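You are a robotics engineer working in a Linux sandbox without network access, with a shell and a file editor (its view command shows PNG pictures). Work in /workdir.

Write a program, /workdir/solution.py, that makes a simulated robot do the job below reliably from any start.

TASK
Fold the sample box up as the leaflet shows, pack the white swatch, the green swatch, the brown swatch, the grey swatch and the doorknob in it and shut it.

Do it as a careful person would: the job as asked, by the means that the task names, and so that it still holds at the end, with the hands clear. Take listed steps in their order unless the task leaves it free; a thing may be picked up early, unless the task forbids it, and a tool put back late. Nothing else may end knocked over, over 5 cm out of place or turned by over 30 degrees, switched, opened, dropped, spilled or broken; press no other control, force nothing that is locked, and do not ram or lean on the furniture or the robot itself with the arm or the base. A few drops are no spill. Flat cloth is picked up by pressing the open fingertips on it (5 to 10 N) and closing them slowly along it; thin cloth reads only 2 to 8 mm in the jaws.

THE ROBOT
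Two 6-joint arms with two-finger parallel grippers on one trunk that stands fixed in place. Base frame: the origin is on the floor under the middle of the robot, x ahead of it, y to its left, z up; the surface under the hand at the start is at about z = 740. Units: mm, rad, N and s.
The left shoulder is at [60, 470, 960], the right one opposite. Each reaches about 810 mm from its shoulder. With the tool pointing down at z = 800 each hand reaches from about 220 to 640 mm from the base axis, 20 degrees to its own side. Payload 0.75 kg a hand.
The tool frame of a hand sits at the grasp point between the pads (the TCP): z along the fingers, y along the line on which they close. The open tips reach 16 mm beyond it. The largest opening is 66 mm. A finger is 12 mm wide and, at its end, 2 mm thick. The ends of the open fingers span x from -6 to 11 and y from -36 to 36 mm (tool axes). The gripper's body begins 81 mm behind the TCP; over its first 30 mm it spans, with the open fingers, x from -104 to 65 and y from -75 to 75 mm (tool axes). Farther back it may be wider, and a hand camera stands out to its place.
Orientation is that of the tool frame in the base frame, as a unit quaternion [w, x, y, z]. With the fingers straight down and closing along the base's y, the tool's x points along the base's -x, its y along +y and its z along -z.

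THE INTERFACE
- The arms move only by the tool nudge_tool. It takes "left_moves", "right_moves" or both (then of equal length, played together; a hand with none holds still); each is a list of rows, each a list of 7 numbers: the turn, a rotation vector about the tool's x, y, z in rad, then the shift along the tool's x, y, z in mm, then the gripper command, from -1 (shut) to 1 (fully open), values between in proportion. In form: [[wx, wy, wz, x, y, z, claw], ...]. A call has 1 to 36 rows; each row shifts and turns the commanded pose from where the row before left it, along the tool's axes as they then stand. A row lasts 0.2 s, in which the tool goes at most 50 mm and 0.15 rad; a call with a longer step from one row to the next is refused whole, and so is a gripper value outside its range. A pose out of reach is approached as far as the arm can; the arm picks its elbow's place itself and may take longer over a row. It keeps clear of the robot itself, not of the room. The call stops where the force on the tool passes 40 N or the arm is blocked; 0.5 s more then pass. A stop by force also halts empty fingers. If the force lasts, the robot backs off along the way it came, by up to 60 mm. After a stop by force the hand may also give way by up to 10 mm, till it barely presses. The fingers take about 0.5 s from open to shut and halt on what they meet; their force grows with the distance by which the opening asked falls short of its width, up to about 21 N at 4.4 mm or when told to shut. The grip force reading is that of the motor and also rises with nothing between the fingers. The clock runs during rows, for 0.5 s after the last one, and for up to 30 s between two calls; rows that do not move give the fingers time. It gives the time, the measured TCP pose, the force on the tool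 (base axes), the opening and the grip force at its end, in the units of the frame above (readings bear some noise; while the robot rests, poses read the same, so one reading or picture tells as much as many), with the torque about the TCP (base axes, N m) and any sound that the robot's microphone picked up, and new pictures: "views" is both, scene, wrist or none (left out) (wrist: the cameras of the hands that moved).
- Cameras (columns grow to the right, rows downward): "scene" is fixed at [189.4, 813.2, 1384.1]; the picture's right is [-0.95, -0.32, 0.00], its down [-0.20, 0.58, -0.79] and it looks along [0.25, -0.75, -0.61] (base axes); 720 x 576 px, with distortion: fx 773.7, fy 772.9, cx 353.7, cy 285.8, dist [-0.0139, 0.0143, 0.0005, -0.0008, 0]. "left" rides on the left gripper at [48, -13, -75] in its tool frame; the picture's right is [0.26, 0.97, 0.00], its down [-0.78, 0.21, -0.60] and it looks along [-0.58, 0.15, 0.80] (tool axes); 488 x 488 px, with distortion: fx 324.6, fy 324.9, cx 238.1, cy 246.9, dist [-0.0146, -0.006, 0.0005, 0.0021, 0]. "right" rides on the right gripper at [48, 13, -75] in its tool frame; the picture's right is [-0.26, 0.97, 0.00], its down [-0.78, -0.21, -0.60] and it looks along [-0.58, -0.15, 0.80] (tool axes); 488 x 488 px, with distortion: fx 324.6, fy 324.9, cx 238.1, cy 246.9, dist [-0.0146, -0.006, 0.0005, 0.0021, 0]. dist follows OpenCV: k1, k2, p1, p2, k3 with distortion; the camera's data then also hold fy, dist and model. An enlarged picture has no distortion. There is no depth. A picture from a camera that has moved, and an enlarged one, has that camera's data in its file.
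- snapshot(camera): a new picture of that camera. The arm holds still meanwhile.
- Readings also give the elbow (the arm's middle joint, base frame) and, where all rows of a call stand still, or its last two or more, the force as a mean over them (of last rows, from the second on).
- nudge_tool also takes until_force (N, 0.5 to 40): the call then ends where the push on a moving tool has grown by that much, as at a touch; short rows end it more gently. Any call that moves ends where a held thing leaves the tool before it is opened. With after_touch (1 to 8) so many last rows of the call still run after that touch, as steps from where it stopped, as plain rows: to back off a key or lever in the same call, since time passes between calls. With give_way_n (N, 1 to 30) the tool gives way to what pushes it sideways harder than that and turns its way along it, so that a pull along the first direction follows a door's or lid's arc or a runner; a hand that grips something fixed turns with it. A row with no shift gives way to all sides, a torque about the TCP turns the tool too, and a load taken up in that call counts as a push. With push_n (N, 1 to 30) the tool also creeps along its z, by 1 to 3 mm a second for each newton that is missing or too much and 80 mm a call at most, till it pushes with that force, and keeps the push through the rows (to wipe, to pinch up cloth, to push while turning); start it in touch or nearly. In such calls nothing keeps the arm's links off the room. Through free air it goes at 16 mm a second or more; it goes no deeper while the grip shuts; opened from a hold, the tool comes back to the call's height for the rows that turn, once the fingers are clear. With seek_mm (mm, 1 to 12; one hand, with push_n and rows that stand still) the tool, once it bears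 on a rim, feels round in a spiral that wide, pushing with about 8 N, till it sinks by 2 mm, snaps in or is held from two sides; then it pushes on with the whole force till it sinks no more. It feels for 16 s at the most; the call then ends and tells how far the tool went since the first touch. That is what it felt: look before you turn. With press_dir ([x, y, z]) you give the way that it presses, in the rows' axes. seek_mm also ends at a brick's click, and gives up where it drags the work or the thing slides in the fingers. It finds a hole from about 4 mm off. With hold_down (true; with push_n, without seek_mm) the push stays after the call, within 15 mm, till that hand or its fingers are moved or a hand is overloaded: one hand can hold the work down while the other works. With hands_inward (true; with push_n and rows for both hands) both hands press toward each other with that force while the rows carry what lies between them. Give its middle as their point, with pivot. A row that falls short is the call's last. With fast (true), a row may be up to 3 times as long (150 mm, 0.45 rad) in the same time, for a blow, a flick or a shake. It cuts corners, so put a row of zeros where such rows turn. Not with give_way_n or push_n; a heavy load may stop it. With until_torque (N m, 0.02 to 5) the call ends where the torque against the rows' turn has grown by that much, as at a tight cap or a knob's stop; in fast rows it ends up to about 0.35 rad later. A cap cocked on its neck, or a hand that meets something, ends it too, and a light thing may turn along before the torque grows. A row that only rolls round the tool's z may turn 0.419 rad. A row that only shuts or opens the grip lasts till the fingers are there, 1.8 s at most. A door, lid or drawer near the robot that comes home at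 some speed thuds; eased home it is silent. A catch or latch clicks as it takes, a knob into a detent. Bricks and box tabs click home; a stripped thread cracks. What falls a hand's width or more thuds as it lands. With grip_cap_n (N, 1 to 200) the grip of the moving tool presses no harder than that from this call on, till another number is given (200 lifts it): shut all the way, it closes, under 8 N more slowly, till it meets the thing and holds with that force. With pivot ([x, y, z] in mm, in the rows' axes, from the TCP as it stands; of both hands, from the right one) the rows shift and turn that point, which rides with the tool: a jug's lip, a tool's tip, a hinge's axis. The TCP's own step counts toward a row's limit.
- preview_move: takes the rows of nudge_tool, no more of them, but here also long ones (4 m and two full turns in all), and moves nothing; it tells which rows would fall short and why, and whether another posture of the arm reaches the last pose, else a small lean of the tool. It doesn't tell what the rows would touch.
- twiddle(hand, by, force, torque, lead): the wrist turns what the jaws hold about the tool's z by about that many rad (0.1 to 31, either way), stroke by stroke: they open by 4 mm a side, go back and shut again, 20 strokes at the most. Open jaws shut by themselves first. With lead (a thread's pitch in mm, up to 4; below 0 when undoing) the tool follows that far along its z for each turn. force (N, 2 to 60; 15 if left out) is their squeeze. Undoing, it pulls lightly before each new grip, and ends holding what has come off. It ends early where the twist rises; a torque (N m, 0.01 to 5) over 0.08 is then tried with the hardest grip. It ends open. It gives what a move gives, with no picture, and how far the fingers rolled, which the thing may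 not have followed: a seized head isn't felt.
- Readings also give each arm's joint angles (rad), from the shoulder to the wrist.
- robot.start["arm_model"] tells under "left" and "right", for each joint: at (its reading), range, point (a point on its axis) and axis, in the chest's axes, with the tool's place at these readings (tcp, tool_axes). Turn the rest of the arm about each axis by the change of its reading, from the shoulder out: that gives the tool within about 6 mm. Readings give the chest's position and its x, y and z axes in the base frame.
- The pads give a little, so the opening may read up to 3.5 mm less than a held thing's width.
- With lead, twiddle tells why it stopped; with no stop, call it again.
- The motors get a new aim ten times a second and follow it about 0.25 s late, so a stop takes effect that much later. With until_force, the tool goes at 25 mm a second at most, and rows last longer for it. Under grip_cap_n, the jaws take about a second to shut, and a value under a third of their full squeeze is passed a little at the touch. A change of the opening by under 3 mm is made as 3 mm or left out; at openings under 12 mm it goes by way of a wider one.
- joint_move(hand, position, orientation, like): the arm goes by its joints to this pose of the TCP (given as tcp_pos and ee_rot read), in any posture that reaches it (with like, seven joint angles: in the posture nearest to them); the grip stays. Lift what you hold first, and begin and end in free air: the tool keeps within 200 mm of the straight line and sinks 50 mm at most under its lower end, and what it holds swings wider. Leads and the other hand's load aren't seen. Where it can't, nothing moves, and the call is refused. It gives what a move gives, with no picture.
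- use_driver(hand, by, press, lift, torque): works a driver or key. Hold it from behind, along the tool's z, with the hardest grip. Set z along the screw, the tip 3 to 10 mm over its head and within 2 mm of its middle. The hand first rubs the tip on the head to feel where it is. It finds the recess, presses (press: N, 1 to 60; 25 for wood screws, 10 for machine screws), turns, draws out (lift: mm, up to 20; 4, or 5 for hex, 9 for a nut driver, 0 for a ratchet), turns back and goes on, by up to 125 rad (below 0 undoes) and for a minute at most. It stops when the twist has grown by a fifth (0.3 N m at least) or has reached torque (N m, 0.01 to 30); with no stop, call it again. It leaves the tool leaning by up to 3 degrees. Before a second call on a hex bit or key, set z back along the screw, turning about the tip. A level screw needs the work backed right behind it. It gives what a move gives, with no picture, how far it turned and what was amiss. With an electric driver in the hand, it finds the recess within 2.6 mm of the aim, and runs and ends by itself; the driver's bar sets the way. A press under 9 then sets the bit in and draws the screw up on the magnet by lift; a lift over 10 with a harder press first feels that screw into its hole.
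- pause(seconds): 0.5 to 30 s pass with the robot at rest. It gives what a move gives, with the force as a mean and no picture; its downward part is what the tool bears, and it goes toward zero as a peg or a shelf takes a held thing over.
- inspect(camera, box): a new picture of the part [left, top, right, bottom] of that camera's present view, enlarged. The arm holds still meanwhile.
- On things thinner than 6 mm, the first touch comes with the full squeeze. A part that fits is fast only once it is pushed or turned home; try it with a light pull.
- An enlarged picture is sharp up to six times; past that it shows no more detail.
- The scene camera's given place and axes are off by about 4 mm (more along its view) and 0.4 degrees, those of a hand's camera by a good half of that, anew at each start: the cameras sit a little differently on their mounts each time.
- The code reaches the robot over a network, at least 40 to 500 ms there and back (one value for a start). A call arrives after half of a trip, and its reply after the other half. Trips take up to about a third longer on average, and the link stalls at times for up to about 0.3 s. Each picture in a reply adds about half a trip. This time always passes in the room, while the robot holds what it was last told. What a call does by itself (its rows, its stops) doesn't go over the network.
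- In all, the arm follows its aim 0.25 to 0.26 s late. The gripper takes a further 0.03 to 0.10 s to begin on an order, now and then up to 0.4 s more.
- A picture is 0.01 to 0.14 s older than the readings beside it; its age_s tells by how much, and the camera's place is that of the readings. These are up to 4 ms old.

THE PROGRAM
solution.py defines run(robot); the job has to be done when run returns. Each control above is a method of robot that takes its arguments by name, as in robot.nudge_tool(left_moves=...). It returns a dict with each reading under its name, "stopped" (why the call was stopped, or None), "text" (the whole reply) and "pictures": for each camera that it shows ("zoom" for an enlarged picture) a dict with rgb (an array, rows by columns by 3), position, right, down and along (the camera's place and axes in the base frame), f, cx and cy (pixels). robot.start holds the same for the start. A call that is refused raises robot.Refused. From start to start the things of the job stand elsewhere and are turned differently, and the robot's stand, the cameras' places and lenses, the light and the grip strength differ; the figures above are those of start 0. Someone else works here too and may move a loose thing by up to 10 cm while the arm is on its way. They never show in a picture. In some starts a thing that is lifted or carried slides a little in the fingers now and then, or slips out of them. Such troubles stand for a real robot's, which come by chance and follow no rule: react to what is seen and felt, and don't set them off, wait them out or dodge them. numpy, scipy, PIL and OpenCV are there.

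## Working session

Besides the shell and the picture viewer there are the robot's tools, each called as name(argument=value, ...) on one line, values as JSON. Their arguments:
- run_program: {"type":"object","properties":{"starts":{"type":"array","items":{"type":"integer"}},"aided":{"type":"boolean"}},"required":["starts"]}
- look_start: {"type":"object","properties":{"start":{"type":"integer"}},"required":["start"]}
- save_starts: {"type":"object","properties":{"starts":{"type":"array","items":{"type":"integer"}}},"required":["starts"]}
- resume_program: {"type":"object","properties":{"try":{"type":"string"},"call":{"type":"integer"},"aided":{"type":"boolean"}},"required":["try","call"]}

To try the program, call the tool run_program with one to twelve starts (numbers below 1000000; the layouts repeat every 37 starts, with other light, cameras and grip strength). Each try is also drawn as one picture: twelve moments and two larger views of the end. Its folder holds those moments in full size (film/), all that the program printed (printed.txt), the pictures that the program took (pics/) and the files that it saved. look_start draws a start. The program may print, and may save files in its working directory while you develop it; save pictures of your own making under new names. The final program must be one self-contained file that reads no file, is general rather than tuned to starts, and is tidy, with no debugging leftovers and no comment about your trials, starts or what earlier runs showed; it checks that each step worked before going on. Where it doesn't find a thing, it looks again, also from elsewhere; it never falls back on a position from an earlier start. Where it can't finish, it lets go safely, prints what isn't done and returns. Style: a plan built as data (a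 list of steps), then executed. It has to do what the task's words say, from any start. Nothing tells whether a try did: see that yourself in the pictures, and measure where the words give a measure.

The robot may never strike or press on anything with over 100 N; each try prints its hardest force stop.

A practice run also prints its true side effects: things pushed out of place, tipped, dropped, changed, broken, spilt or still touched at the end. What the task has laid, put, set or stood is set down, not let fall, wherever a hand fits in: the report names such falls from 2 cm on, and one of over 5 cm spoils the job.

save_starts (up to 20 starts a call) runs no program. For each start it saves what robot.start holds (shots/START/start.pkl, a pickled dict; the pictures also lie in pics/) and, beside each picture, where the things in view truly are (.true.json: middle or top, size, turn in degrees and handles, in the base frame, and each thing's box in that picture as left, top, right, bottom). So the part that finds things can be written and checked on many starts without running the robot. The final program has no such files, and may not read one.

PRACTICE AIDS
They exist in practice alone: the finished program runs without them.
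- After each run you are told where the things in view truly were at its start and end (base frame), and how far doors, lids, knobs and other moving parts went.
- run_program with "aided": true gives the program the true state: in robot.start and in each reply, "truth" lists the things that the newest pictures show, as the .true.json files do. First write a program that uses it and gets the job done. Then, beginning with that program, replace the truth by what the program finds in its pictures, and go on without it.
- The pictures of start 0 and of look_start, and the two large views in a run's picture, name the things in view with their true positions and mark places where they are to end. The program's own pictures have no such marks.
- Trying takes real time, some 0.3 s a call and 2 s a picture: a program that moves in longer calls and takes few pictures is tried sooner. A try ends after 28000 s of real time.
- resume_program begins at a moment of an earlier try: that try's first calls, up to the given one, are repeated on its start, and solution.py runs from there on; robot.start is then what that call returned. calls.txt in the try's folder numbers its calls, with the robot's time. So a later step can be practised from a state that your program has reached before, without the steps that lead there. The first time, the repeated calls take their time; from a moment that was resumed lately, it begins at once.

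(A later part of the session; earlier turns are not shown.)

run_program(starts=[188,189,190,191,192,193,194,195,196,197,198,199])

```text
start 188: the program ran to its end; ended at 1464 s after 712 calls; force stops 0; side effects: none; picture: runs/084_start188/film.png
truly, at the start (base frame, mm): sample box middle [416.0, -13.0, 741.0], turned 173.0 degrees; white swatch middle [418.0, 396.0, 749.0], turned -16.0 degrees; sample box inside top [415.0, -15.0, 743.0], turned 173.0 degrees; green swatch middle [283.0, 302.0, 749.0], turned 141.0 degrees; brown swatch middle [622.0, 206.0, 749.0], turned 146.0 degrees; grey swatch middle [475.0, -541.0, 749.0], turned 113.0 degrees; doorknob middle [312.0, -413.0, 751.0], turned 59.0 degrees; sample box back wall middle [402.0, -129.0, 741.0], turned to -0.0 degrees (shut 90.0, open 0.0); sample box lid middle [388.0, -241.0, 741.0], turned to 0.0 degrees (shut 90.0, open 0.0); sample box right front ear middle [299.0, 119.0, 741.0], turned to -0.0 degrees (shut 90.0, open 0.0); sample box right back ear middle [271.0, -113.0, 741.0], turned to 0.0 degrees (shut 90.0, open 0.0); sample box right lid wing middle [267.0, -229.0, 741.0], turned to 0.0 degrees (shut 90.0, open 0.0); sample box front wall middle [430.0, 104.0, 741.0], turned to -0.0 degrees (shut 90.0, open 0.0); sample box wall top middle [433.0, 132.0, 741.0], turned to -0.0 degrees (shut 90.0, open 0.0); sample box inner wall middle [437.0, 160.0, 741.0], turned to -0.0 degrees (shut 90.0, open 0.0); sample box right side middle [284.0, 3.0, 741.0], turned to 0.0 degrees (shut 90.0, open 0.0)
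truly, at the end (base frame, mm): sample box middle [394.0, -9.0, 741.0], turned 179.0 degrees; sample box right back ear middle [314.0, -96.0, 767.0], turned to 90.1 degrees (shut 90.0, open 0.0); sample box back wall middle [392.0, -102.0, 767.0], turned to 87.6 degrees (shut 90.0, open 0.0); sample box wall top middle [395.0, 79.0, 793.0], turned to 89.9 degrees (shut 90.0, open 0.0); sample box front wall middle [395.0, 83.0, 767.0], turned to 89.4 degrees (shut 90.0, open 0.0); sample box lid flap middle [395.0, 71.0, 773.0], turned to 87.7 degrees (shut 90.0, open 0.0); sample box lid middle [393.0, -16.0, 793.0], turned to 91.9 degrees (shut 90.0, open 0.0); sample box right lid wing middle [294.0, -11.0, 773.0], turned to 96.5 degrees (shut 90.0, open 0.0); sample box right side middle [287.0, -8.0, 767.0], turned to 89.3 degrees (shut 90.0, open 0.0)
truly, parts that move: sample box back wall turns from 90 (shut) to 0 (open) degrees: -0 at the start, -1 to 90.5 on the way, 87.6 at the end; sample box lid turns from 90 (shut) to 0 (open) degrees: 0 at the start, -0.8 to 91.9 on the way, 91.9 at the end; sample box right front ear turns from 90 (shut) to 0 (open) degrees: -0 at the start, -0.2 to 132.7 on the way, 89.6 at the end; sample box right back ear turns from 90 (shut) to 0 (open) degrees: 0 at the start, -0.2 to 154.8 on the way, 90.1 at the end; sample box right lid wing turns from 90 (shut) to 0 (open) degrees: 0 at the start, 0 to 164.7 on the way, 96.5 at the end; sample box front wall turns from 90 (shut) to 0 (open) degrees: -0 at the start, -4.5 to 90.6 on the way, 89.4 at the end; sample box wall top turns from 90 (shut) to 0 (open) degrees: -0 at the start, -0.1 to 104.2 on the way, 89.9 at the end; sample box inner wall turns from 90 (shut)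 to 0 (open) degrees: -0 at the start, -0.1 to 109.5 on the way, 89.3 at the end
The box is folded, packed and shut.

start 189: the program ran to its end; ended at 2024 s after 862 calls; force stops 0; side effects: none; picture: runs/084_start189/film.png
truly, at the start (base frame, mm): sample box middle [484.0, 71.0, 741.0], turned 157.0 degrees; white swatch middle [312.0, 304.0, 749.0], turned -2.0 degrees; sample box inside top [484.0, 70.0, 743.0], turned 157.0 degrees; green swatch middle [417.0, 392.0, 749.0], turned -6.0 degrees; brown swatch middle [536.0, 405.0, 749.0], turned -44.0 degrees; grey swatch middle [391.0, -368.0, 749.0], turned 113.0 degrees; doorknob middle [586.0, -402.0, 751.0], turned -33.0 degrees; sample box right front ear middle [410.0, 231.0, 741.0], turned to -0.0 degrees (shut 90.0, open 0.0); sample box right side middle [363.0, 124.0, 741.0], turned to 0.0 degrees (shut 90.0, open 0.0); sample box front wall middle [531.0, 179.0, 741.0], turned to -0.0 degrees (shut 90.0, open 0.0); sample box wall top middle [542.0, 205.0, 741.0], turned to -0.0 degrees (shut 90.0, open 0.0); sample box inner wall middle [554.0, 231.0, 741.0], turned to -0.0 degrees (shut 90.0, open 0.0); sample box right lid wing middle [280.0, -94.0, 741.0], turned to 0.0 degrees (shut 90.0, open 0.0); sample box right back ear middle [317.0, 16.0, 741.0], turned to 0.0 degrees (shut 90.0, open 0.0); sample box left front ear middle [652.0, 127.0, 741.0], turned to -0.0 degrees (shut 90.0, open 0.0); sample box back wall middle [438.0, -37.0, 741.0], turned to -0.0 degrees (shut 90.0, open 0.0)
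truly, at the end (base frame, mm): sample box middle [393.0, -18.0, 741.0], turned -180.0 degrees; sample box right back ear middle [315.0, -106.0, 767.0], turned to 89.6 degrees (shut 90.0, open 0.0); sample box back wall middle [393.0, -109.0, 767.0], turned to 90.0 degrees (shut 90.0, open 0.0); sample box wall top middle [392.0, 71.0, 793.0], turned to 87.3 degrees (shut 90.0, open 0.0); sample box front wall middle [392.0, 74.0, 767.0], turned to 89.4 degrees (shut 90.0, open 0.0); sample box inner wall middle [392.0, 67.0, 768.0], turned to 91.9 degrees (shut 90.0, open 0.0); sample box lid flap middle [392.0, 64.0, 771.0], turned to 90.1 degrees (shut 90.0, open 0.0); sample box right lid wing middle [293.0, -20.0, 773.0], turned to 97.1 degrees (shut 90.0, open 0.0); sample box lid middle [393.0, -23.0, 792.0], turned to 90.1 degrees (shut 90.0, open 0.0); sample box right side middle [286.0, -18.0, 767.0], turned to 89.2 degrees (shut 90.0, open 0.0)
truly, parts that move: sample box right front ear turns from 90 (shut) to 0 (open) degrees: -0 at the start, -1.3 to 132.2 on the way, 89.6 at the end; sample box right side turns from 90 (shut) to 0 (open) degrees: 0 at the start, 0 to 130.3 on the way, 89.2 at the end; sample box front wall turns from 90 (shut) to 0 (open) degrees: -0 at the start, -3.1 to 91.6 on the way, 89.4 at the end; sample box wall top turns from 90 (shut) to 0 (open) degrees: -0 at the start, -0.1 to 97.8 on the way, 87.3 at the end; sample box inner wall turns from 90 (shut) to 0 (open) degrees: -0 at the start, -1.6 to 109.4 on the way, 91.9 at the end; sample box right lid wing turns from 90 (shut) to 0 (open) degrees: 0 at the start, 0 to 165.6 on the way, 97.1 at the end; sample box right back ear turns from 90 (shut) to 0 (open) degrees: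 0 at the start, -1.3 to 155.3 on the way, 89.6 at the end; sample box left front ear turns from 90 (shut) to 0 (open) degrees: -0 at the start, -0.5 to 133 on the way, 89.6 at the end
Trying to see that the green swatch is out of the way: something slipped out of the left hand.
Trying to crease the top of the front wall: the left hand did not get where it was sent.
The box is folded, packed and shut.

start 190: the program ran to its end; ended at 1602 s after 676 calls; force stops 0; side effects: none; picture: runs/084_start190/film.png
truly, at the start (base frame, mm): sample box middle [357.0, 118.0, 741.0], turned -178.0 degrees; white swatch middle [325.0, 518.0, 749.0], turned 135.0 degrees; sample box inside top [357.0, 117.0, 743.0], turned -178.0 degrees; green swatch middle [339.0, 406.0, 749.0], turned -78.0 degrees; brown swatch middle [530.0, 363.0, 749.0], turned -118.0 degrees; grey swatch middle [374.0, -381.0, 749.0], turned 57.0 degrees; doorknob middle [305.0, -473.0, 751.0], turned -180.0 degrees; sample box inner wall middle [351.0, 293.0, 741.0], turned to -0.0 degrees (shut 90.0, open 0.0); sample box wall top middle [352.0, 264.0, 741.0], turned to -0.0 degrees (shut 90.0, open 0.0); sample box left front ear middle [485.0, 240.0, 741.0], turned to -0.0 degrees (shut 90.0, open 0.0); sample box front wall middle [353.0, 235.0, 741.0], turned to -0.0 degrees (shut 90.0, open 0.0); sample box right back ear middle [229.0, -3.0, 741.0], turned to 0.0 degrees (shut 90.0, open 0.0); sample box right lid wing middle [243.0, -119.0, 741.0], turned to 0.0 degrees (shut 90.0, open 0.0); sample box back wall middle [361.0, 1.0, 741.0], turned to -0.0 degrees (shut 90.0, open 0.0); sample box lid middle [365.0, -111.0, 741.0], turned to 0.0 degrees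 (shut 90.0, open 0.0); sample box right front ear middle [221.0, 231.0, 741.0], turned to -0.0 degrees (shut 90.0, open 0.0)
truly, at the end (base frame, mm): sample box middle [398.0, -9.0, 741.0], turned -180.0 degrees; sample box right back ear middle [319.0, -97.0, 767.0], turned to 90.3 degrees (shut 90.0, open 0.0); sample box back wall middle [398.0, -102.0, 767.0], turned to 87.5 degrees (shut 90.0, open 0.0); sample box right front ear middle [320.0, 79.0, 767.0], turned to 89.6 degrees (shut 90.0, open 0.0); sample box wall top middle [397.0, 79.0, 793.0], turned to 90.3 degrees (shut 90.0, open 0.0); sample box front wall middle [397.0, 83.0, 767.0], turned to 89.4 degrees (shut 90.0, open 0.0); sample box lid flap middle [397.0, 71.0, 775.0], turned to 88.2 degrees (shut 90.0, open 0.0); sample box right lid wing middle [298.0, -13.0, 774.0], turned to 96.2 degrees (shut 90.0, open 0.0); sample box lid middle [398.0, -16.0, 794.0], turned to 91.3 degrees (shut 90.0, open 0.0); sample box right side middle [291.0, -9.0, 767.0], turned to 89.3 degrees (shut 90.0, open 0.0)
truly, parts that move: sample box inner wall turns from 90 (shut) to 0 (open) degrees: -0 at the start, -1.3 to 109.2 on the way, 88.9 at the end; sample box wall top turns from 90 (shut) to 0 (open) degrees: -0 at the start, -0.1 to 113.4 on the way, 90.3 at the end; sample box left front ear turns from 90 (shut) to 0 (open) degrees: -0 at the start, -1.3 to 132.5 on the way, 89.6 at the end; sample box front wall turns from 90 (shut) to 0 (open) degrees: -0 at the start, -0.3 to 90.6 on the way, 89.4 at the end; sample box right back ear turns from 90 (shut) to 0 (open) degrees: 0 at the start, -2.2 to 154.5 on the way, 90.3 at the end; sample box right lid wing turns from 90 (shut) to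 0 (open) degrees: 0 at the start, 0 to 163.7 on the way, 96.2 at the end; sample box back wall turns from 90 (shut) to 0 (open) degrees: -0 at the start, -1 to 90.5 on the way, 87.5 at the end; sample box lid turns from 90 (shut) to 0 (open) degrees: 0 at the start, -0.6 to 91.3 on the way, 91.3 at the end
The box is folded, packed and shut.

start 191: the program ran to its end; ended at 944 s after 432 calls; force stops 0; side effects: none; picture: runs/084_start191/film.png
truly, at the start (base frame, mm): sample box middle [460.0, 70.0, 741.0], turned 175.0 degrees; white swatch middle [372.0, 385.0, 749.0], turned 47.0 degrees; sample box inside top [460.0, 69.0, 743.0], turned 175.0 degrees; green swatch middle [583.0, 357.0, 749.0], turned 118.0 degrees; brown swatch middle [616.0, 460.0, 749.0], turned 178.0 degrees; grey swatch middle [594.0, -334.0, 749.0], turned 175.0 degrees; doorknob middle [712.0, -268.0, 751.0], turned 0.0 degrees; sample box right back ear middle [319.0, -34.0, 741.0], turned to 0.0 degrees (shut 90.0, open 0.0); sample box right lid wing middle [319.0, -151.0, 741.0], turned to 0.0 degrees (shut 90.0, open 0.0); sample box right side middle [329.0, 82.0, 741.0], turned to 0.0 degrees (shut 90.0, open 0.0); sample box back wall middle [450.0, -47.0, 741.0], turned to -0.0 degrees (shut 90.0, open 0.0); sample box lid middle [440.0, -158.0, 741.0], turned to 0.0 degrees (shut 90.0, open 0.0); sample box right front ear middle [339.0, 199.0, 741.0], turned to -0.0 degrees (shut 90.0, open 0.0); sample box wall top middle [473.0, 216.0, 741.0], turned to -0.0 degrees (shut 90.0, open 0.0); sample box front wall middle [471.0, 187.0, 741.0], turned to -0.0 degrees (shut 90.0, open 0.0); sample box inner wall middle [476.0, 244.0,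 741.0], turned to -0.0 degrees (shut 90.0, open 0.0)
truly, at the end (base frame, mm): sample box middle [403.0, -12.0, 742.0], turned 180.0 degrees; white swatch middle [430.0, 432.0, 749.0], turned 137.0 degrees; green swatch middle [583.0, 357.0, 749.0], turned 118.0 degrees; brown swatch middle [616.0, 460.0, 749.0], turned 178.0 degrees; grey swatch middle [556.0, -399.0, 749.0], turned -135.0 degrees; doorknob middle [712.0, -268.0, 751.0], turned 0.0 degrees; sample box lid flap middle [402.0, -349.0, 742.0], turned to 0.0 degrees (shut 90.0, open 0.0); sample box right lid wing middle [281.0, -244.0, 742.0], turned to 0.1 degrees (shut 90.0, open 0.0); sample box lid middle [403.0, -241.0, 741.0], turned to 0.0 degrees (shut 90.0, open 0.0); sample box inner wall middle [403.0, 162.0, 747.0], turned to 8.5 degrees (shut 90.0, open 0.0); sample box right back ear middle [319.0, -99.0, 772.0], turned to 91.2 degrees (shut 90.0, open 0.0); sample box wall top middle [403.0, 134.0, 742.0], turned to 3.4 degrees (shut 90.0, open 0.0); sample box right front ear middle [319.0, 83.0, 772.0], turned to 76.8 degrees (shut 90.0, open 0.0); sample box left lid wing middle [525.0, -245.0, 742.0], turned to 0.0 degrees (shut 90.0, open 0.0); sample box back wall middle [403.0, -129.0, 742.0], turned to -0.0 degrees (shut 90.0, open 0.0); sample box front wall middle [403.0, 105.0, 742.0], turned to -0.0 degrees (shut 90.0, open 0.0)
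truly, parts that move: sample box right back ear turns from 90 (shut) to 0 (open) degrees: 0 at the start, -2.5 to 155.5 on the way, 91.2 at the end; sample box right lid wing turns from 90 (shut) to 0 (open) degrees: 0 at the start, 0 to 0.1 on the way, 0.1 at the end; sample box right side turns from 90 (shut) to 0 (open) degrees: 0 at the start, 0 to 135 on the way, 77.9 at the end; sample box back wall turns from 90 (shut) to 0 (open) degrees: -0 at the start, -0.7 to 0.9 on the way, -0 at the end; sample box lid turns from 90 (shut) to 0 (open) degrees: 0 at the start, 0 to 0.8 on the way, 0 at the end; sample box right front ear turns from 90 (shut) to 0 (open) degrees: -0 at the start, -2.5 to 132.3 on the way, 76.8 at the end; sample box wall top turns from 90 (shut) to 0 (open) degrees: -0 at the start, -0.1 to 16.9 on the way, 3.4 at the end; sample box front wall turns from 90 (shut) to 0 (open) degrees: -0 at the start, -3.7 to 0.3 on the way, -0 at the end
Trying to prise up the inner wall: the left arm has no free way.
Trying to prise up the inner wall: the left arm has no free way.
Trying to prise up the inner wall: the left arm has no free way.
Trying to prise up the inner wall: the left arm has no free way.
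Trying to prise up the inner wall: the left arm has no free way.
Not done: prise up the inner wall; crease the top of the front wall; raise the front wall and lock it over the ears; fold in the far wing; fold in the near wing; fold in the tuck flap; raise the back wall and the lid; pack the white swatch; pack the green swatch; pack the brown swatch; pack the grey swatch; pack the doorknob; shut the lid

start 192: the program ran to its end; ended at 1382 s after 658 calls; force stops 0; side effects: none; picture: runs/084_start192/film.png
truly, at the start (base frame, mm): sample box middle [375.0, 135.0, 741.0], turned 178.0 degrees; white swatch middle [315.0, 421.0, 749.0], turned 129.0 degrees; sample box inside top [375.0, 133.0, 743.0], turned 178.0 degrees; green swatch middle [500.0, 414.0, 749.0], turned -176.0 degrees; brown swatch middle [602.0, 372.0, 749.0], turned -60.0 degrees; grey swatch middle [359.0, -320.0, 749.0], turned 139.0 degrees; doorknob middle [386.0, -410.0, 751.0], turned -94.0 degrees; sample box lid middle [367.0, -94.0, 741.0], turned to 0.0 degrees (shut 90.0, open 0.0); sample box back wall middle [371.0, 18.0, 741.0], turned to -0.0 degrees (shut 90.0, open 0.0); sample box right lid wing middle [245.0, -93.0, 741.0], turned to 0.0 degrees (shut 90.0, open 0.0); sample box wall top middle [380.0, 281.0, 741.0], turned to -0.0 degrees (shut 90.0, open 0.0); sample box inner wall middle [381.0, 309.0, 741.0], turned to -0.0 degrees (shut 90.0, open 0.0); sample box front wall middle [379.0, 252.0, 741.0], turned to -0.0 degrees (shut 90.0, open 0.0); sample box right front ear middle [247.0, 257.0, 741.0], turned to -0.0 degrees (shut 90.0, open 0.0); sample box right back ear middle [239.0, 23.0, 741.0], turned to 0.0 degrees (shut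 90.0, open 0.0); sample box lid flap middle [363.0, -202.0, 741.0], turned to 0.0 degrees (shut 90.0, open 0.0)
truly, at the end (base frame, mm): sample box right back ear middle [320.0, -96.0, 767.0], turned to 90.1 degrees (shut 90.0, open 0.0); sample box back wall middle [398.0, -100.0, 767.0], turned to 89.9 degrees (shut 90.0, open 0.0); sample box wall top middle [400.0, 80.0, 793.0], turned to 89.5 degrees (shut 90.0, open 0.0); sample box front wall middle [400.0, 83.0, 767.0], turned to 89.4 degrees (shut 90.0, open 0.0); sample box lid flap middle [400.0, 73.0, 772.0], turned to 90.1 degrees (shut 90.0, open 0.0); sample box right lid wing middle [299.0, -9.0, 773.0], turned to 96.3 degrees (shut 90.0, open 0.0); sample box lid middle [399.0, -13.0, 793.0], turned to 90.0 degrees (shut 90.0, open 0.0); sample box right side middle [292.0, -7.0, 767.0], turned to 89.2 degrees (shut 90.0, open 0.0)
truly, parts that move: sample box lid turns from 90 (shut) to 0 (open) degrees: 0 at the start, -0.9 to 90 on the way, 90 at the end; sample box back wall turns from 90 (shut) to 0 (open) degrees: -0 at the start, -0.8 to 90.5 on the way, 89.9 at the end; sample box right lid wing turns from 90 (shut) to 0 (open) degrees: 0 at the start, 0 to 164.8 on the way, 96.3 at the end; sample box wall top turns from 90 (shut) to 0 (open) degrees: -0 at the start, -0.1 to 109.5 on the way, 89.5 at the end; sample box inner wall turns from 90 (shut) to 0 (open) degrees: -0 at the start, -1.3 to 109.5 on the way, 89.7 at the end; sample box front wall turns from 90 (shut) to 0 (open) degrees: -0 at the start, -3.5 to 90.6 on the way, 89.4 at the end; sample box right front ear turns from 90 (shut) to 0 (open) degrees: -0 at the start, -1.1 to 131.8 on the way, 89.6 at the end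; sample box right back ear turns from 90 (shut) to 0 (open) degrees: 0 at the start, -1.1 to 153.8 on the way, 90.1 at the end
The box is folded, packed and shut.

start 193: the program ran to its end; ended at 1708 s after 704 calls; force stops 0; side effects: none; picture: runs/084_start193/film.png
truly, at the start (base frame, mm): sample box middle [357.0, 136.0, 741.0], turned 176.0 degrees; white swatch middle [247.0, 486.0, 749.0], turned -103.0 degrees; sample box inside top [357.0, 134.0, 743.0], turned 176.0 degrees; green swatch middle [412.0, 421.0, 749.0], turned -150.0 degrees; brown swatch middle [593.0, 480.0, 749.0], turned 63.0 degrees; grey swatch middle [526.0, -340.0, 749.0], turned 113.0 degrees; doorknob middle [285.0, -276.0, 751.0], turned -86.0 degrees; sample box back wall middle [348.0, 19.0, 741.0], turned to -0.0 degrees (shut 90.0, open 0.0); sample box right back ear middle [217.0, 30.0, 741.0], turned to 0.0 degrees (shut 90.0, open 0.0); sample box lid middle [340.0, -92.0, 741.0], turned to 0.0 degrees (shut 90.0, open 0.0); sample box right lid wing middle [218.0, -87.0, 741.0], turned to 0.0 degrees (shut 90.0, open 0.0); sample box right side middle [225.0, 146.0, 741.0], turned to 0.0 degrees (shut 90.0, open 0.0); sample box left back ear middle [480.0, 10.0, 741.0], turned to 0.0 degrees (shut 90.0, open 0.0); sample box left lid wing middle [461.0, -105.0, 741.0], turned to 0.0 degrees (shut 90.0, open 0.0); sample box lid flap middle [331.0, -200.0, 741.0], turned to 0.0 degrees (shut 90.0, open 0.0); sample box left side middle [489.0, 126.0, 741.0], turned to 0.0 degrees (shut 90.0, open 0.0)
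truly, at the end (base frame, mm): sample box middle [402.0, -7.0, 741.0], turned -180.0 degrees; sample box right back ear middle [324.0, -95.0, 767.0], turned to 90.9 degrees (shut 90.0, open 0.0); sample box wall top middle [401.0, 82.0, 792.0], turned to 90.9 degrees (shut 90.0, open 0.0); sample box back wall middle [402.0, -99.0, 767.0], turned to 87.6 degrees (shut 90.0, open 0.0); sample box front wall middle [401.0, 85.0, 767.0], turned to 89.4 degrees (shut 90.0, open 0.0); sample box inner wall middle [401.0, 78.0, 767.0], turned to 88.3 degrees (shut 90.0, open 0.0); sample box lid flap middle [401.0, 74.0, 774.0], turned to 88.0 degrees (shut 90.0, open 0.0); sample box right lid wing middle [302.0, -11.0, 774.0], turned to 96.5 degrees (shut 90.0, open 0.0); sample box lid middle [402.0, -14.0, 794.0], turned to 91.6 degrees (shut 90.0, open 0.0); sample box right side middle [295.0, -7.0, 767.0], turned to 89.3 degrees (shut 90.0, open 0.0)
truly, parts that move: sample box back wall turns from 90 (shut) to 0 (open) degrees: -0 at the start, -1 to 90.5 on the way, 87.6 at the end; sample box right back ear turns from 90 (shut) to 0 (open) degrees: 0 at the start, -1.1 to 155.3 on the way, 90.9 at the end; sample box lid turns from 90 (shut) to 0 (open) degrees: 0 at the start, -0.9 to 91.6 on the way, 91.6 at the end; sample box right lid wing turns from 90 (shut) to 0 (open) degrees: 0 at the start, 0 to 164.5 on the way, 96.5 at the end; sample box right side turns from 90 (shut) to 0 (open) degrees: 0 at the start, 0 to 132.6 on the way, 89.3 at the end; sample box left back ear turns from 90 (shut) to 0 (open) degrees: 0 at the start, 0 to 155.6 on the way, 90.9 at the end; sample box left lid wing turns from 90 (shut) to 0 (open) degrees: 0 at the start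, 0 to 160.4 on the way, 94 at the end; sample box lid flap turns from 90 (shut) to 0 (open) degrees: 0 at the start, 0 to 126.3 on the way, 88 at the end
Trying to see that the grey swatch is out of the way: the grey swatch is not where it was.
The box is folded, packed and shut.

start 194: the program ran to its end; ended at 1488 s after 740 calls; force stops 0; side effects: none; picture: runs/084_start194/film.png
truly, at the start (base frame, mm): sample box middle [418.0, 69.0, 741.0], turned -178.0 degrees; white swatch middle [328.0, 387.0, 749.0], turned 37.0 degrees; sample box inside top [418.0, 67.0, 743.0], turned -178.0 degrees; green swatch middle [433.0, 349.0, 749.0], turned 82.0 degrees; brown swatch middle [596.0, 301.0, 749.0], turned -135.0 degrees; grey swatch middle [558.0, -346.0, 749.0], turned -106.0 degrees; doorknob middle [336.0, -402.0, 751.0], turned 68.0 degrees; sample box lid middle [425.0, -160.0, 741.0], turned to 0.0 degrees (shut 90.0, open 0.0); sample box back wall middle [422.0, -48.0, 741.0], turned to -0.0 degrees (shut 90.0, open 0.0); sample box inner wall middle [413.0, 244.0, 741.0], turned to -0.0 degrees (shut 90.0, open 0.0); sample box wall top middle [414.0, 215.0, 741.0], turned to -0.0 degrees (shut 90.0, open 0.0); sample box right lid wing middle [303.0, -167.0, 741.0], turned to 0.0 degrees (shut 90.0, open 0.0); sample box front wall middle [415.0, 186.0, 741.0], turned to -0.0 degrees (shut 90.0, open 0.0); sample box right back ear middle [290.0, -51.0, 741.0], turned to 0.0 degrees (shut 90.0, open 0.0); sample box left front ear middle [547.0, 190.0, 741.0], turned to -0.0 degrees (shut 90.0, open 0.0); sample box lid flap middle [428.0, -267.0, 741.0], turned to 0.0 degrees (shut 90.0, open 0.0)
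truly, at the end (base frame, mm): sample box middle [399.0, -12.0, 741.0], turned -180.0 degrees; green swatch middle [350.0, 18.0, 752.0], turned 1.0 degrees; sample box right back ear middle [321.0, -101.0, 767.0], turned to 89.8 degrees (shut 90.0, open 0.0); sample box back wall middle [399.0, -105.0, 767.0], turned to 87.4 degrees (shut 90.0, open 0.0); sample box right front ear middle [321.0, 76.0, 767.0], turned to 89.6 degrees (shut 90.0, open 0.0); sample box wall top middle [398.0, 76.0, 793.0], turned to 89.9 degrees (shut 90.0, open 0.0); sample box front wall middle [398.0, 80.0, 767.0], turned to 89.4 degrees (shut 90.0, open 0.0); sample box lid flap middle [398.0, 68.0, 778.0], turned to 89.0 degrees (shut 90.0, open 0.0); sample box right lid wing middle [299.0, -16.0, 776.0], turned to 96.6 degrees (shut 90.0, open 0.0); sample box lid middle [399.0, -20.0, 796.0], turned to 90.2 degrees (shut 90.0, open 0.0); sample box right side middle [292.0, -13.0, 767.0], turned to 89.2 degrees (shut 90.0, open 0.0)
truly, parts that move: sample box lid turns from 90 (shut) to 0 (open) degrees: 0 at the start, -0.7 to 90.2 on the way, 90.2 at the end; sample box back wall turns from 90 (shut) to 0 (open) degrees: -0 at the start, -1.3 to 90.5 on the way, 87.4 at the end; sample box inner wall turns from 90 (shut) to 0 (open) degrees: -0 at the start, -1.3 to 109.2 on the way, 89.3 at the end; sample box wall top turns from 90 (shut) to 0 (open) degrees: -0 at the start, -0.1 to 111.9 on the way, 89.9 at the end; sample box right lid wing turns from 90 (shut) to 0 (open) degrees: 0 at the start, 0 to 165.3 on the way, 96.6 at the end; sample box front wall turns from 90 (shut) to 0 (open) degrees: -0 at the start, -0.8 to 90.6 on the way, 89.4 at the end; sample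 box right back ear turns from 90 (shut) to 0 (open) degrees: 0 at the start, -2 to 154.9 on the way, 89.8 at the end; sample box left front ear turns from 90 (shut) to 0 (open) degrees: -0 at the start, -0 to 132.7 on the way, 89.6 at the end
The box is folded, packed and shut.

start 195: the program ran to its end; ended at 1796 s after 800 calls; force stops 0; side effects: none; picture: runs/084_start195/film.png
truly, at the start (base frame, mm): sample box middle [416.0, 82.0, 741.0], turned 152.0 degrees; white swatch middle [298.0, 438.0, 749.0], turned 47.0 degrees; sample box inside top [415.0, 80.0, 743.0], turned 152.0 degrees; green swatch middle [250.0, 271.0, 749.0], turned 71.0 degrees; brown swatch middle [483.0, 398.0, 749.0], turned -129.0 degrees; grey swatch middle [582.0, -405.0, 749.0], turned -110.0 degrees; doorknob middle [272.0, -370.0, 751.0], turned -65.0 degrees; sample box inner wall middle [496.0, 236.0, 741.0], turned to -0.0 degrees (shut 90.0, open 0.0); sample box wall top middle [483.0, 211.0, 741.0], turned to -0.0 degrees (shut 90.0, open 0.0); sample box right front ear middle [353.0, 247.0, 741.0], turned to -0.0 degrees (shut 90.0, open 0.0); sample box front wall middle [470.0, 186.0, 741.0], turned to -0.0 degrees (shut 90.0, open 0.0); sample box lid middle [310.0, -122.0, 741.0], turned to 0.0 degrees (shut 90.0, open 0.0); sample box right lid wing middle [200.0, -68.0, 741.0], turned to 0.0 degrees (shut 90.0, open 0.0); sample box back wall middle [362.0, -22.0, 741.0], turned to -0.0 degrees (shut 90.0, open 0.0); sample box right back ear middle [245.0, 39.0, 741.0], turned to 0.0 degrees (shut 90.0, open 0.0); sample box right side middle [299.0, 143.0, 741.0], turned to 0.0 degrees (shut 90.0, open 0.0)
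truly, at the end (base frame, mm): sample box middle [396.0, -10.0, 741.0], turned 180.0 degrees; sample box right back ear middle [318.0, -99.0, 767.0], turned to 89.7 degrees (shut 90.0, open 0.0); sample box back wall middle [396.0, -103.0, 767.0], turned to 87.5 degrees (shut 90.0, open 0.0); sample box right front ear middle [319.0, 78.0, 767.0], turned to 89.6 degrees (shut 90.0, open 0.0); sample box wall top middle [396.0, 78.0, 793.0], turned to 89.9 degrees (shut 90.0, open 0.0); sample box front wall middle [397.0, 81.0, 767.0], turned to 89.4 degrees (shut 90.0, open 0.0); sample box lid flap middle [396.0, 70.0, 775.0], turned to 88.3 degrees (shut 90.0, open 0.0); sample box right lid wing middle [296.0, -14.0, 775.0], turned to 96.0 degrees (shut 90.0, open 0.0); sample box lid middle [396.0, -18.0, 794.0], turned to 91.2 degrees (shut 90.0, open 0.0); sample box right side middle [290.0, -10.0, 767.0], turned to 89.2 degrees (shut 90.0, open 0.0)
truly, parts that move: sample box inner wall turns from 90 (shut) to 0 (open) degrees: -0 at the start, -1.3 to 109.3 on the way, 89.3 at the end; sample box wall top turns from 90 (shut) to 0 (open) degrees: -0 at the start, -0.2 to 108.7 on the way, 89.9 at the end; sample box right front ear turns from 90 (shut) to 0 (open) degrees: -0 at the start, -0.8 to 132 on the way, 89.6 at the end; sample box front wall turns from 90 (shut) to 0 (open) degrees: -0 at the start, -0.6 to 90.6 on the way, 89.4 at the end; sample box lid turns from 90 (shut) to 0 (open) degrees: 0 at the start, -0.8 to 91.2 on the way, 91.2 at the end; sample box right lid wing turns from 90 (shut) to 0 (open) degrees: 0 at the start, 0 to 165.2 on the way, 96 at the end; sample box back wall turns from 90 (shut) to 0 (open) degrees: -0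 at the start, -0.6 to 90.5 on the way, 87.5 at the end; sample box right back ear turns from 90 (shut) to 0 (open) degrees: 0 at the start, -0.8 to 154.8 on the way, 89.7 at the end
Trying to see that the green swatch is out of the way: something slipped out of the left hand.
Trying to raise the first side wall: the far side does not stay up.
Trying to pack the doorknob: something slipped out of the right hand.
The box is folded, packed and shut.

start 196: the program ran to its end; ended at 1500 s after 716 calls; force stops 0; side effects: none; picture: runs/084_start196/film.png
truly, at the start (base frame, mm): sample box middle [347.0, 74.0, 741.0], turned -157.0 degrees; white swatch middle [297.0, 373.0, 749.0], turned 42.0 degrees; sample box inside top [348.0, 72.0, 743.0], turned -157.0 degrees; green swatch middle [485.0, 502.0, 749.0], turned -179.0 degrees; brown swatch middle [479.0, 406.0, 749.0], turned -169.0 degrees; grey swatch middle [357.0, -329.0, 749.0], turned -137.0 degrees; doorknob middle [248.0, -372.0, 751.0], turned -160.0 degrees; sample box back wall middle [392.0, -34.0, 741.0], turned to -0.0 degrees (shut 90.0, open 0.0); sample box right back ear middle [270.0, -85.0, 741.0], turned to 0.0 degrees (shut 90.0, open 0.0); sample box lid middle [435.0, -138.0, 741.0], turned to 0.0 degrees (shut 90.0, open 0.0); sample box right lid wing middle [324.0, -188.0, 741.0], turned to 0.0 degrees (shut 90.0, open 0.0); sample box right side middle [225.0, 23.0, 741.0], turned to 0.0 degrees (shut 90.0, open 0.0); sample box left front ear middle [424.0, 233.0, 741.0], turned to -0.0 degrees (shut 90.0, open 0.0); sample box left back ear middle [514.0, 17.0, 741.0], turned to 0.0 degrees (shut 90.0, open 0.0); sample box left lid wing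 middle [549.0, -94.0, 741.0], turned to 0.0 degrees (shut 90.0, open 0.0); sample box lid flap middle [476.0, -237.0, 741.0], turned to 0.0 degrees (shut 90.0, open 0.0)
truly, at the end (base frame, mm): sample box right back ear middle [328.0, -102.0, 767.0], turned to 89.6 degrees (shut 90.0, open 0.0); sample box back wall middle [406.0, -105.0, 767.0], turned to 89.5 degrees (shut 90.0, open 0.0); sample box right front ear middle [328.0, 75.0, 767.0], turned to 89.6 degrees (shut 90.0, open 0.0); sample box wall top middle [405.0, 76.0, 792.0], turned to 90.6 degrees (shut 90.0, open 0.0); sample box front wall middle [405.0, 79.0, 767.0], turned to 89.4 degrees (shut 90.0, open 0.0); sample box inner wall middle [405.0, 72.0, 767.0], turned to 88.6 degrees (shut 90.0, open 0.0); sample box lid flap middle [405.0, 68.0, 770.0], turned to 89.3 degrees (shut 90.0, open 0.0); sample box right lid wing middle [306.0, -15.0, 772.0], turned to 96.0 degrees (shut 90.0, open 0.0); sample box lid middle [406.0, -18.0, 792.0], turned to 90.8 degrees (shut 90.0, open 0.0); sample box right side middle [299.0, -13.0, 767.0], turned to 89.2 degrees (shut 90.0, open 0.0)
truly, parts that move: sample box back wall turns from 90 (shut) to 0 (open) degrees: -0 at the start, -0.7 to 90.5 on the way, 89.5 at the end; sample box right back ear turns from 90 (shut) to 0 (open) degrees: 0 at the start, -2.6 to 155.3 on the way, 89.6 at the end; sample box lid turns from 90 (shut) to 0 (open) degrees: 0 at the start, -0.8 to 90.8 on the way, 90.8 at the end; sample box right lid wing turns from 90 (shut) to 0 (open) degrees: 0 at the start, 0 to 164 on the way, 96 at the end; sample box right side turns from 90 (shut) to 0 (open) degrees: 0 at the start, 0 to 135.8 on the way, 89.2 at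 the end; sample box left front ear turns from 90 (shut) to 0 (open) degrees: -0 at the start, -0.6 to 133 on the way, 89.6 at the end; sample box left back ear turns from 90 (shut) to 0 (open) degrees: 0 at the start, -0.6 to 154.1 on the way, 90.1 at the end; sample box left lid wing turns from 90 (shut) to 0 (open) degrees: 0 at the start, 0 to 161.9 on the way, 95.4 at the end
Trying to see that the grey swatch is out of the way: the grey swatch is not where it was.
The box is folded, packed and shut.

start 197: the program ran to its end; ended at 1466 s after 727 calls; force stops 0; side effects: none; picture: runs/084_start197/film.png
truly, at the start (base frame, mm): sample box middle [489.0, 51.0, 741.0], turned 161.0 degrees; white swatch middle [454.0, 350.0, 749.0], turned -45.0 degrees; sample box inside top [489.0, 49.0, 743.0], turned 161.0 degrees; green swatch middle [363.0, 464.0, 749.0], turned -105.0 degrees; brown swatch middle [560.0, 413.0, 749.0], turned 32.0 degrees; grey swatch middle [668.0, -374.0, 749.0], turned 164.0 degrees; doorknob middle [405.0, -400.0, 751.0], turned -79.0 degrees; sample box right lid wing middle [299.0, -130.0, 741.0], turned to 0.0 degrees (shut 90.0, open 0.0); sample box right back ear middle [327.0, -17.0, 741.0], turned to 0.0 degrees (shut 90.0, open 0.0); sample box lid middle [415.0, -166.0, 741.0], turned to 0.0 degrees (shut 90.0, open 0.0); sample box back wall middle [452.0, -60.0, 741.0], turned to -0.0 degrees (shut 90.0, open 0.0); sample box right front ear middle [402.0, 204.0, 741.0], turned to -0.0 degrees (shut 90.0, open 0.0); sample box lid flap middle [381.0, -268.0, 741.0], turned to 0.0 degrees (shut 90.0, open 0.0); sample box right side middle [364.0, 93.0, 741.0], turned to 0.0 degrees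 (shut 90.0, open 0.0); sample box front wall middle [527.0, 162.0, 741.0], turned to -0.0 degrees (shut 90.0, open 0.0); sample box wall top middle [536.0, 189.0, 741.0], turned to -0.0 degrees (shut 90.0, open 0.0)
truly, at the end (base frame, mm): sample box inside top [407.0, -16.0, 743.0], turned -180.0 degrees; sample box right back ear middle [329.0, -103.0, 767.0], turned to 89.6 degrees (shut 90.0, open 0.0); sample box back wall middle [408.0, -106.0, 767.0], turned to 90.0 degrees (shut 90.0, open 0.0); sample box wall top middle [407.0, 74.0, 792.0], turned to 90.6 degrees (shut 90.0, open 0.0); sample box front wall middle [407.0, 77.0, 767.0], turned to 89.4 degrees (shut 90.0, open 0.0); sample box inner wall middle [407.0, 70.0, 767.0], turned to 88.6 degrees (shut 90.0, open 0.0); sample box lid flap middle [407.0, 67.0, 765.0], turned to 88.0 degrees (shut 90.0, open 0.0); sample box right lid wing middle [308.0, -17.0, 769.0], turned to 95.8 degrees (shut 90.0, open 0.0); sample box right side middle [301.0, -15.0, 767.0], turned to 89.4 degrees (shut 90.0, open 0.0); sample box lid middle [407.0, -20.0, 789.0], turned to 92.2 degrees (shut 90.0, open 0.0)
truly, parts that move: sample box right lid wing turns from 90 (shut) to 0 (open) degrees: 0 at the start, 0 to 164.1 on the way, 95.8 at the end; sample box right back ear turns from 90 (shut) to 0 (open) degrees: 0 at the start, -1.5 to 155.1 on the way, 89.6 at the end; sample box lid turns from 90 (shut) to 0 (open) degrees: 0 at the start, -0.9 to 92.2 on the way, 92.2 at the end; sample box back wall turns from 90 (shut) to 0 (open) degrees: -0 at the start, -0.5 to 90.5 on the way, 90 at the end; sample box right front ear turns from 90 (shut) to 0 (open) degrees: -0 at the start, -1.5 to 132.2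 on the way, 89.6 at the end; sample box lid flap turns from 90 (shut) to 0 (open) degrees: 0 at the start, 0 to 123.2 on the way, 88 at the end; sample box right side turns from 90 (shut) to 0 (open) degrees: 0 at the start, 0 to 135 on the way, 89.4 at the end; sample box front wall turns from 90 (shut) to 0 (open) degrees: -0 at the start, -1 to 90.6 on the way, 89.4 at the end
The box is folded, packed and shut.

start 198: the program ran to its end; ended at 1356 s after 650 calls; force stops 0; side effects: none; picture: runs/084_start198/film.png
truly, at the start (base frame, mm): sample box middle [411.0, 78.0, 741.0], turned 174.0 degrees; white swatch middle [613.0, 299.0, 749.0], turned -159.0 degrees; sample box inside top [410.0, 76.0, 743.0], turned 174.0 degrees; green swatch middle [434.0, 439.0, 749.0], turned 64.0 degrees; brown swatch middle [697.0, 458.0, 749.0], turned 86.0 degrees; grey swatch middle [537.0, -316.0, 749.0], turned 67.0 degrees; doorknob middle [365.0, -399.0, 751.0], turned 82.0 degrees; sample box inner wall middle [429.0, 251.0, 741.0], turned to -0.0 degrees (shut 90.0, open 0.0); sample box wall top middle [426.0, 223.0, 741.0], turned to -0.0 degrees (shut 90.0, open 0.0); sample box front wall middle [423.0, 195.0, 741.0], turned to -0.0 degrees (shut 90.0, open 0.0); sample box right front ear middle [292.0, 209.0, 741.0], turned to -0.0 degrees (shut 90.0, open 0.0); sample box right lid wing middle [265.0, -140.0, 741.0], turned to 0.0 degrees (shut 90.0, open 0.0); sample box left front ear middle [554.0, 181.0, 741.0], turned to -0.0 degrees (shut 90.0, open 0.0); sample box right back ear middle [267.0, -24.0, 741.0], turned to 0.0 degrees (shut 90.0, open 0.0); sample box lid middle [386.0, -150.0, 741.0], turned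 to 0.0 degrees (shut 90.0, open 0.0); sample box back wall middle [398.0, -39.0, 741.0], turned to -0.0 degrees (shut 90.0, open 0.0)
truly, at the end (base frame, mm): sample box middle [400.0, -10.0, 741.0], turned -180.0 degrees; white swatch middle [449.0, 17.0, 752.0], turned -178.0 degrees; sample box inside top [400.0, -12.0, 743.0], turned -180.0 degrees; green swatch middle [357.0, 19.0, 752.0], turned 0.0 degrees; brown swatch middle [711.0, 461.0, 749.0], turned 87.0 degrees; grey swatch middle [468.0, -441.0, 749.0], turned 0.0 degrees; doorknob middle [365.0, -457.0, 751.0], turned 81.0 degrees; sample box lid flap middle [401.0, -283.0, 888.0], turned to 67.9 degrees (shut 90.0, open 0.0); sample box right lid wing middle [301.0, -208.0, 837.0], turned to 96.7 degrees (shut 90.0, open 0.0); sample box lid middle [400.0, -216.0, 819.0], turned to -0.6 degrees (shut 90.0, open 0.0); sample box left lid wing middle [501.0, -207.0, 837.0], turned to 94.3 degrees (shut 90.0, open 0.0); sample box right back ear middle [322.0, -99.0, 767.0], turned to 90.5 degrees (shut 90.0, open 0.0); sample box back wall middle [400.0, -123.0, 756.0], turned to 34.7 degrees (shut 90.0, open 0.0); sample box wall top middle [400.0, 78.0, 793.0], turned to 89.8 degrees (shut 90.0, open 0.0); sample box front wall middle [400.0, 81.0, 767.0], turned to 89.4 degrees (shut 90.0, open 0.0); sample box left back ear middle [478.0, -98.0, 767.0], turned to 90.4 degrees (shut 90.0, open 0.0)
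truly, parts that move: sample box inner wall turns from 90 (shut) to 0 (open) degrees: -0 at the start, -1.3 to 109.3 on the way, 89.4 at the end; sample box wall top turns from 90 (shut) to 0 (open) degrees: -0 at the start, -0.1 to 108.2 on the way, 89.8 at the end; sample box front wall turns from 90 (shut) to 0 (open) degrees: -0 at the start, -1.8 to 90.6 on the way, 89.4 at the end; sample box right front ear turns from 90 (shut) to 0 (open) degrees: -0 at the start, -1.9 to 131.8 on the way, 89.6 at the end; sample box right lid wing turns from 90 (shut) to 0 (open) degrees: 0 at the start, 0 to 166.6 on the way, 96.7 at the end; sample box left front ear turns from 90 (shut) to 0 (open) degrees: -0 at the start, -1.5 to 132.1 on the way, 89.6 at the end; sample box right back ear turns from 90 (shut) to 0 (open) degrees: 0 at the start, -1.3 to 154.7 on the way, 90.5 at the end; sample box lid turns from 90 (shut) to 0 (open) degrees: 0 at the start, -0.6 to 4.2 on the way, -0.6 at the end
Trying to pack the brown swatch: the brown swatch is not in the hand.
Trying to pack the brown swatch: there is no way to carry the brown swatch.
Trying to pack the brown swatch: there is no way to carry the brown swatch.
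Trying to pack the brown swatch: there is no way to carry the brown swatch.
Trying to pack the brown swatch: there is no way to carry the brown swatch.
Not done: pack the brown swatch; pack the grey swatch; pack the doorknob; shut the lid

start 199: the program ran to its end; ended at 1445 s after 724 calls; force stops 0; side effects: none; picture: runs/084_start199/film.png
truly, at the start (base frame, mm): sample box middle [403.0, 16.0, 741.0], turned 163.0 degrees; white swatch middle [396.0, 282.0, 749.0], turned 152.0 degrees; sample box inside top [402.0, 15.0, 743.0], turned 163.0 degrees; green swatch middle [334.0, 420.0, 749.0], turned -68.0 degrees; brown swatch middle [582.0, 312.0, 749.0], turned -23.0 degrees; grey swatch middle [678.0, -449.0, 749.0], turned -2.0 degrees; doorknob middle [516.0, -387.0, 751.0], turned -126.0 degrees; sample box right front ear middle [311.0, 168.0, 741.0], turned to -0.0 degrees (shut 90.0, open 0.0); sample box wall top middle [446.0, 156.0, 741.0], turned to -0.0 degrees (shut 90.0, open 0.0); sample box inner wall middle [454.0, 183.0, 741.0], turned to -0.0 degrees (shut 90.0, open 0.0); sample box front wall middle [437.0, 128.0, 741.0], turned to -0.0 degrees (shut 90.0, open 0.0); sample box right side middle [276.0, 56.0, 741.0], turned to 0.0 degrees (shut 90.0, open 0.0); sample box back wall middle [368.0, -96.0, 741.0], turned to -0.0 degrees (shut 90.0, open 0.0); sample box left front ear middle [564.0, 89.0, 741.0], turned to -0.0 degrees (shut 90.0, open 0.0); sample box lid middle [334.0, -202.0, 741.0], turned to 0.0 degrees (shut 90.0, open 0.0); sample box right back ear middle [242.0, -56.0, 741.0], turned to 0.0 degrees (shut 90.0, open 0.0)
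truly, at the end (base frame, mm): sample box right back ear middle [320.0, -103.0, 767.0], turned to 89.7 degrees (shut 90.0, open 0.0); sample box back wall middle [399.0, -108.0, 767.0], turned to 90.1 degrees (shut 90.0, open 0.0); sample box wall top middle [402.0, 72.0, 793.0], turned to 90.1 degrees (shut 90.0, open 0.0); sample box front wall middle [402.0, 76.0, 767.0], turned to 89.4 degrees (shut 90.0, open 0.0); sample box lid flap middle [402.0, 65.0, 770.0], turned to 90.0 degrees (shut 90.0, open 0.0); sample box right lid wing middle [300.0, -16.0, 772.0], turned to 95.8 degrees (shut 90.0, open 0.0); sample box lid middle [400.0, -21.0, 792.0], turned to 90.2 degrees (shut 90.0, open 0.0); sample box right side middle [293.0, -14.0, 767.0], turned to 89.2 degrees (shut 90.0, open 0.0)
truly, parts that move: sample box right front ear turns from 90 (shut) to 0 (open) degrees: -0 at the start, -0 to 133.3 on the way, 89.6 at the end; sample box wall top turns from 90 (shut) to 0 (open) degrees: -0 at the start, -0.1 to 111.1 on the way, 90.1 at the end; sample box inner wall turns from 90 (shut) to 0 (open) degrees: -0 at the start, -1.4 to 109.2 on the way, 89.1 at the end; sample box front wall turns from 90 (shut) to 0 (open) degrees: -0 at the start, -3.1 to 90.6 on the way, 89.4 at the end; sample box right side turns from 90 (shut) to 0 (open) degrees: 0 at the start, 0 to 133.7 on the way, 89.2 at the end; sample box back wall turns from 90 (shut) to 0 (open) degrees: -0 at the start, -0.7 to 90.5 on the way, 90.1 at the end; sample box left front ear turns from 90 (shut) to 0 (open) degrees: -0 at the start, -0.3 to 132.9 on the way, 89.6 at the end; sample box lid turns from 90 (shut) to 0 (open) degrees: 0 at the start, -0.8 to 90.2 on the way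, 90.2 at the end
The box is folded, packed and shut.
```

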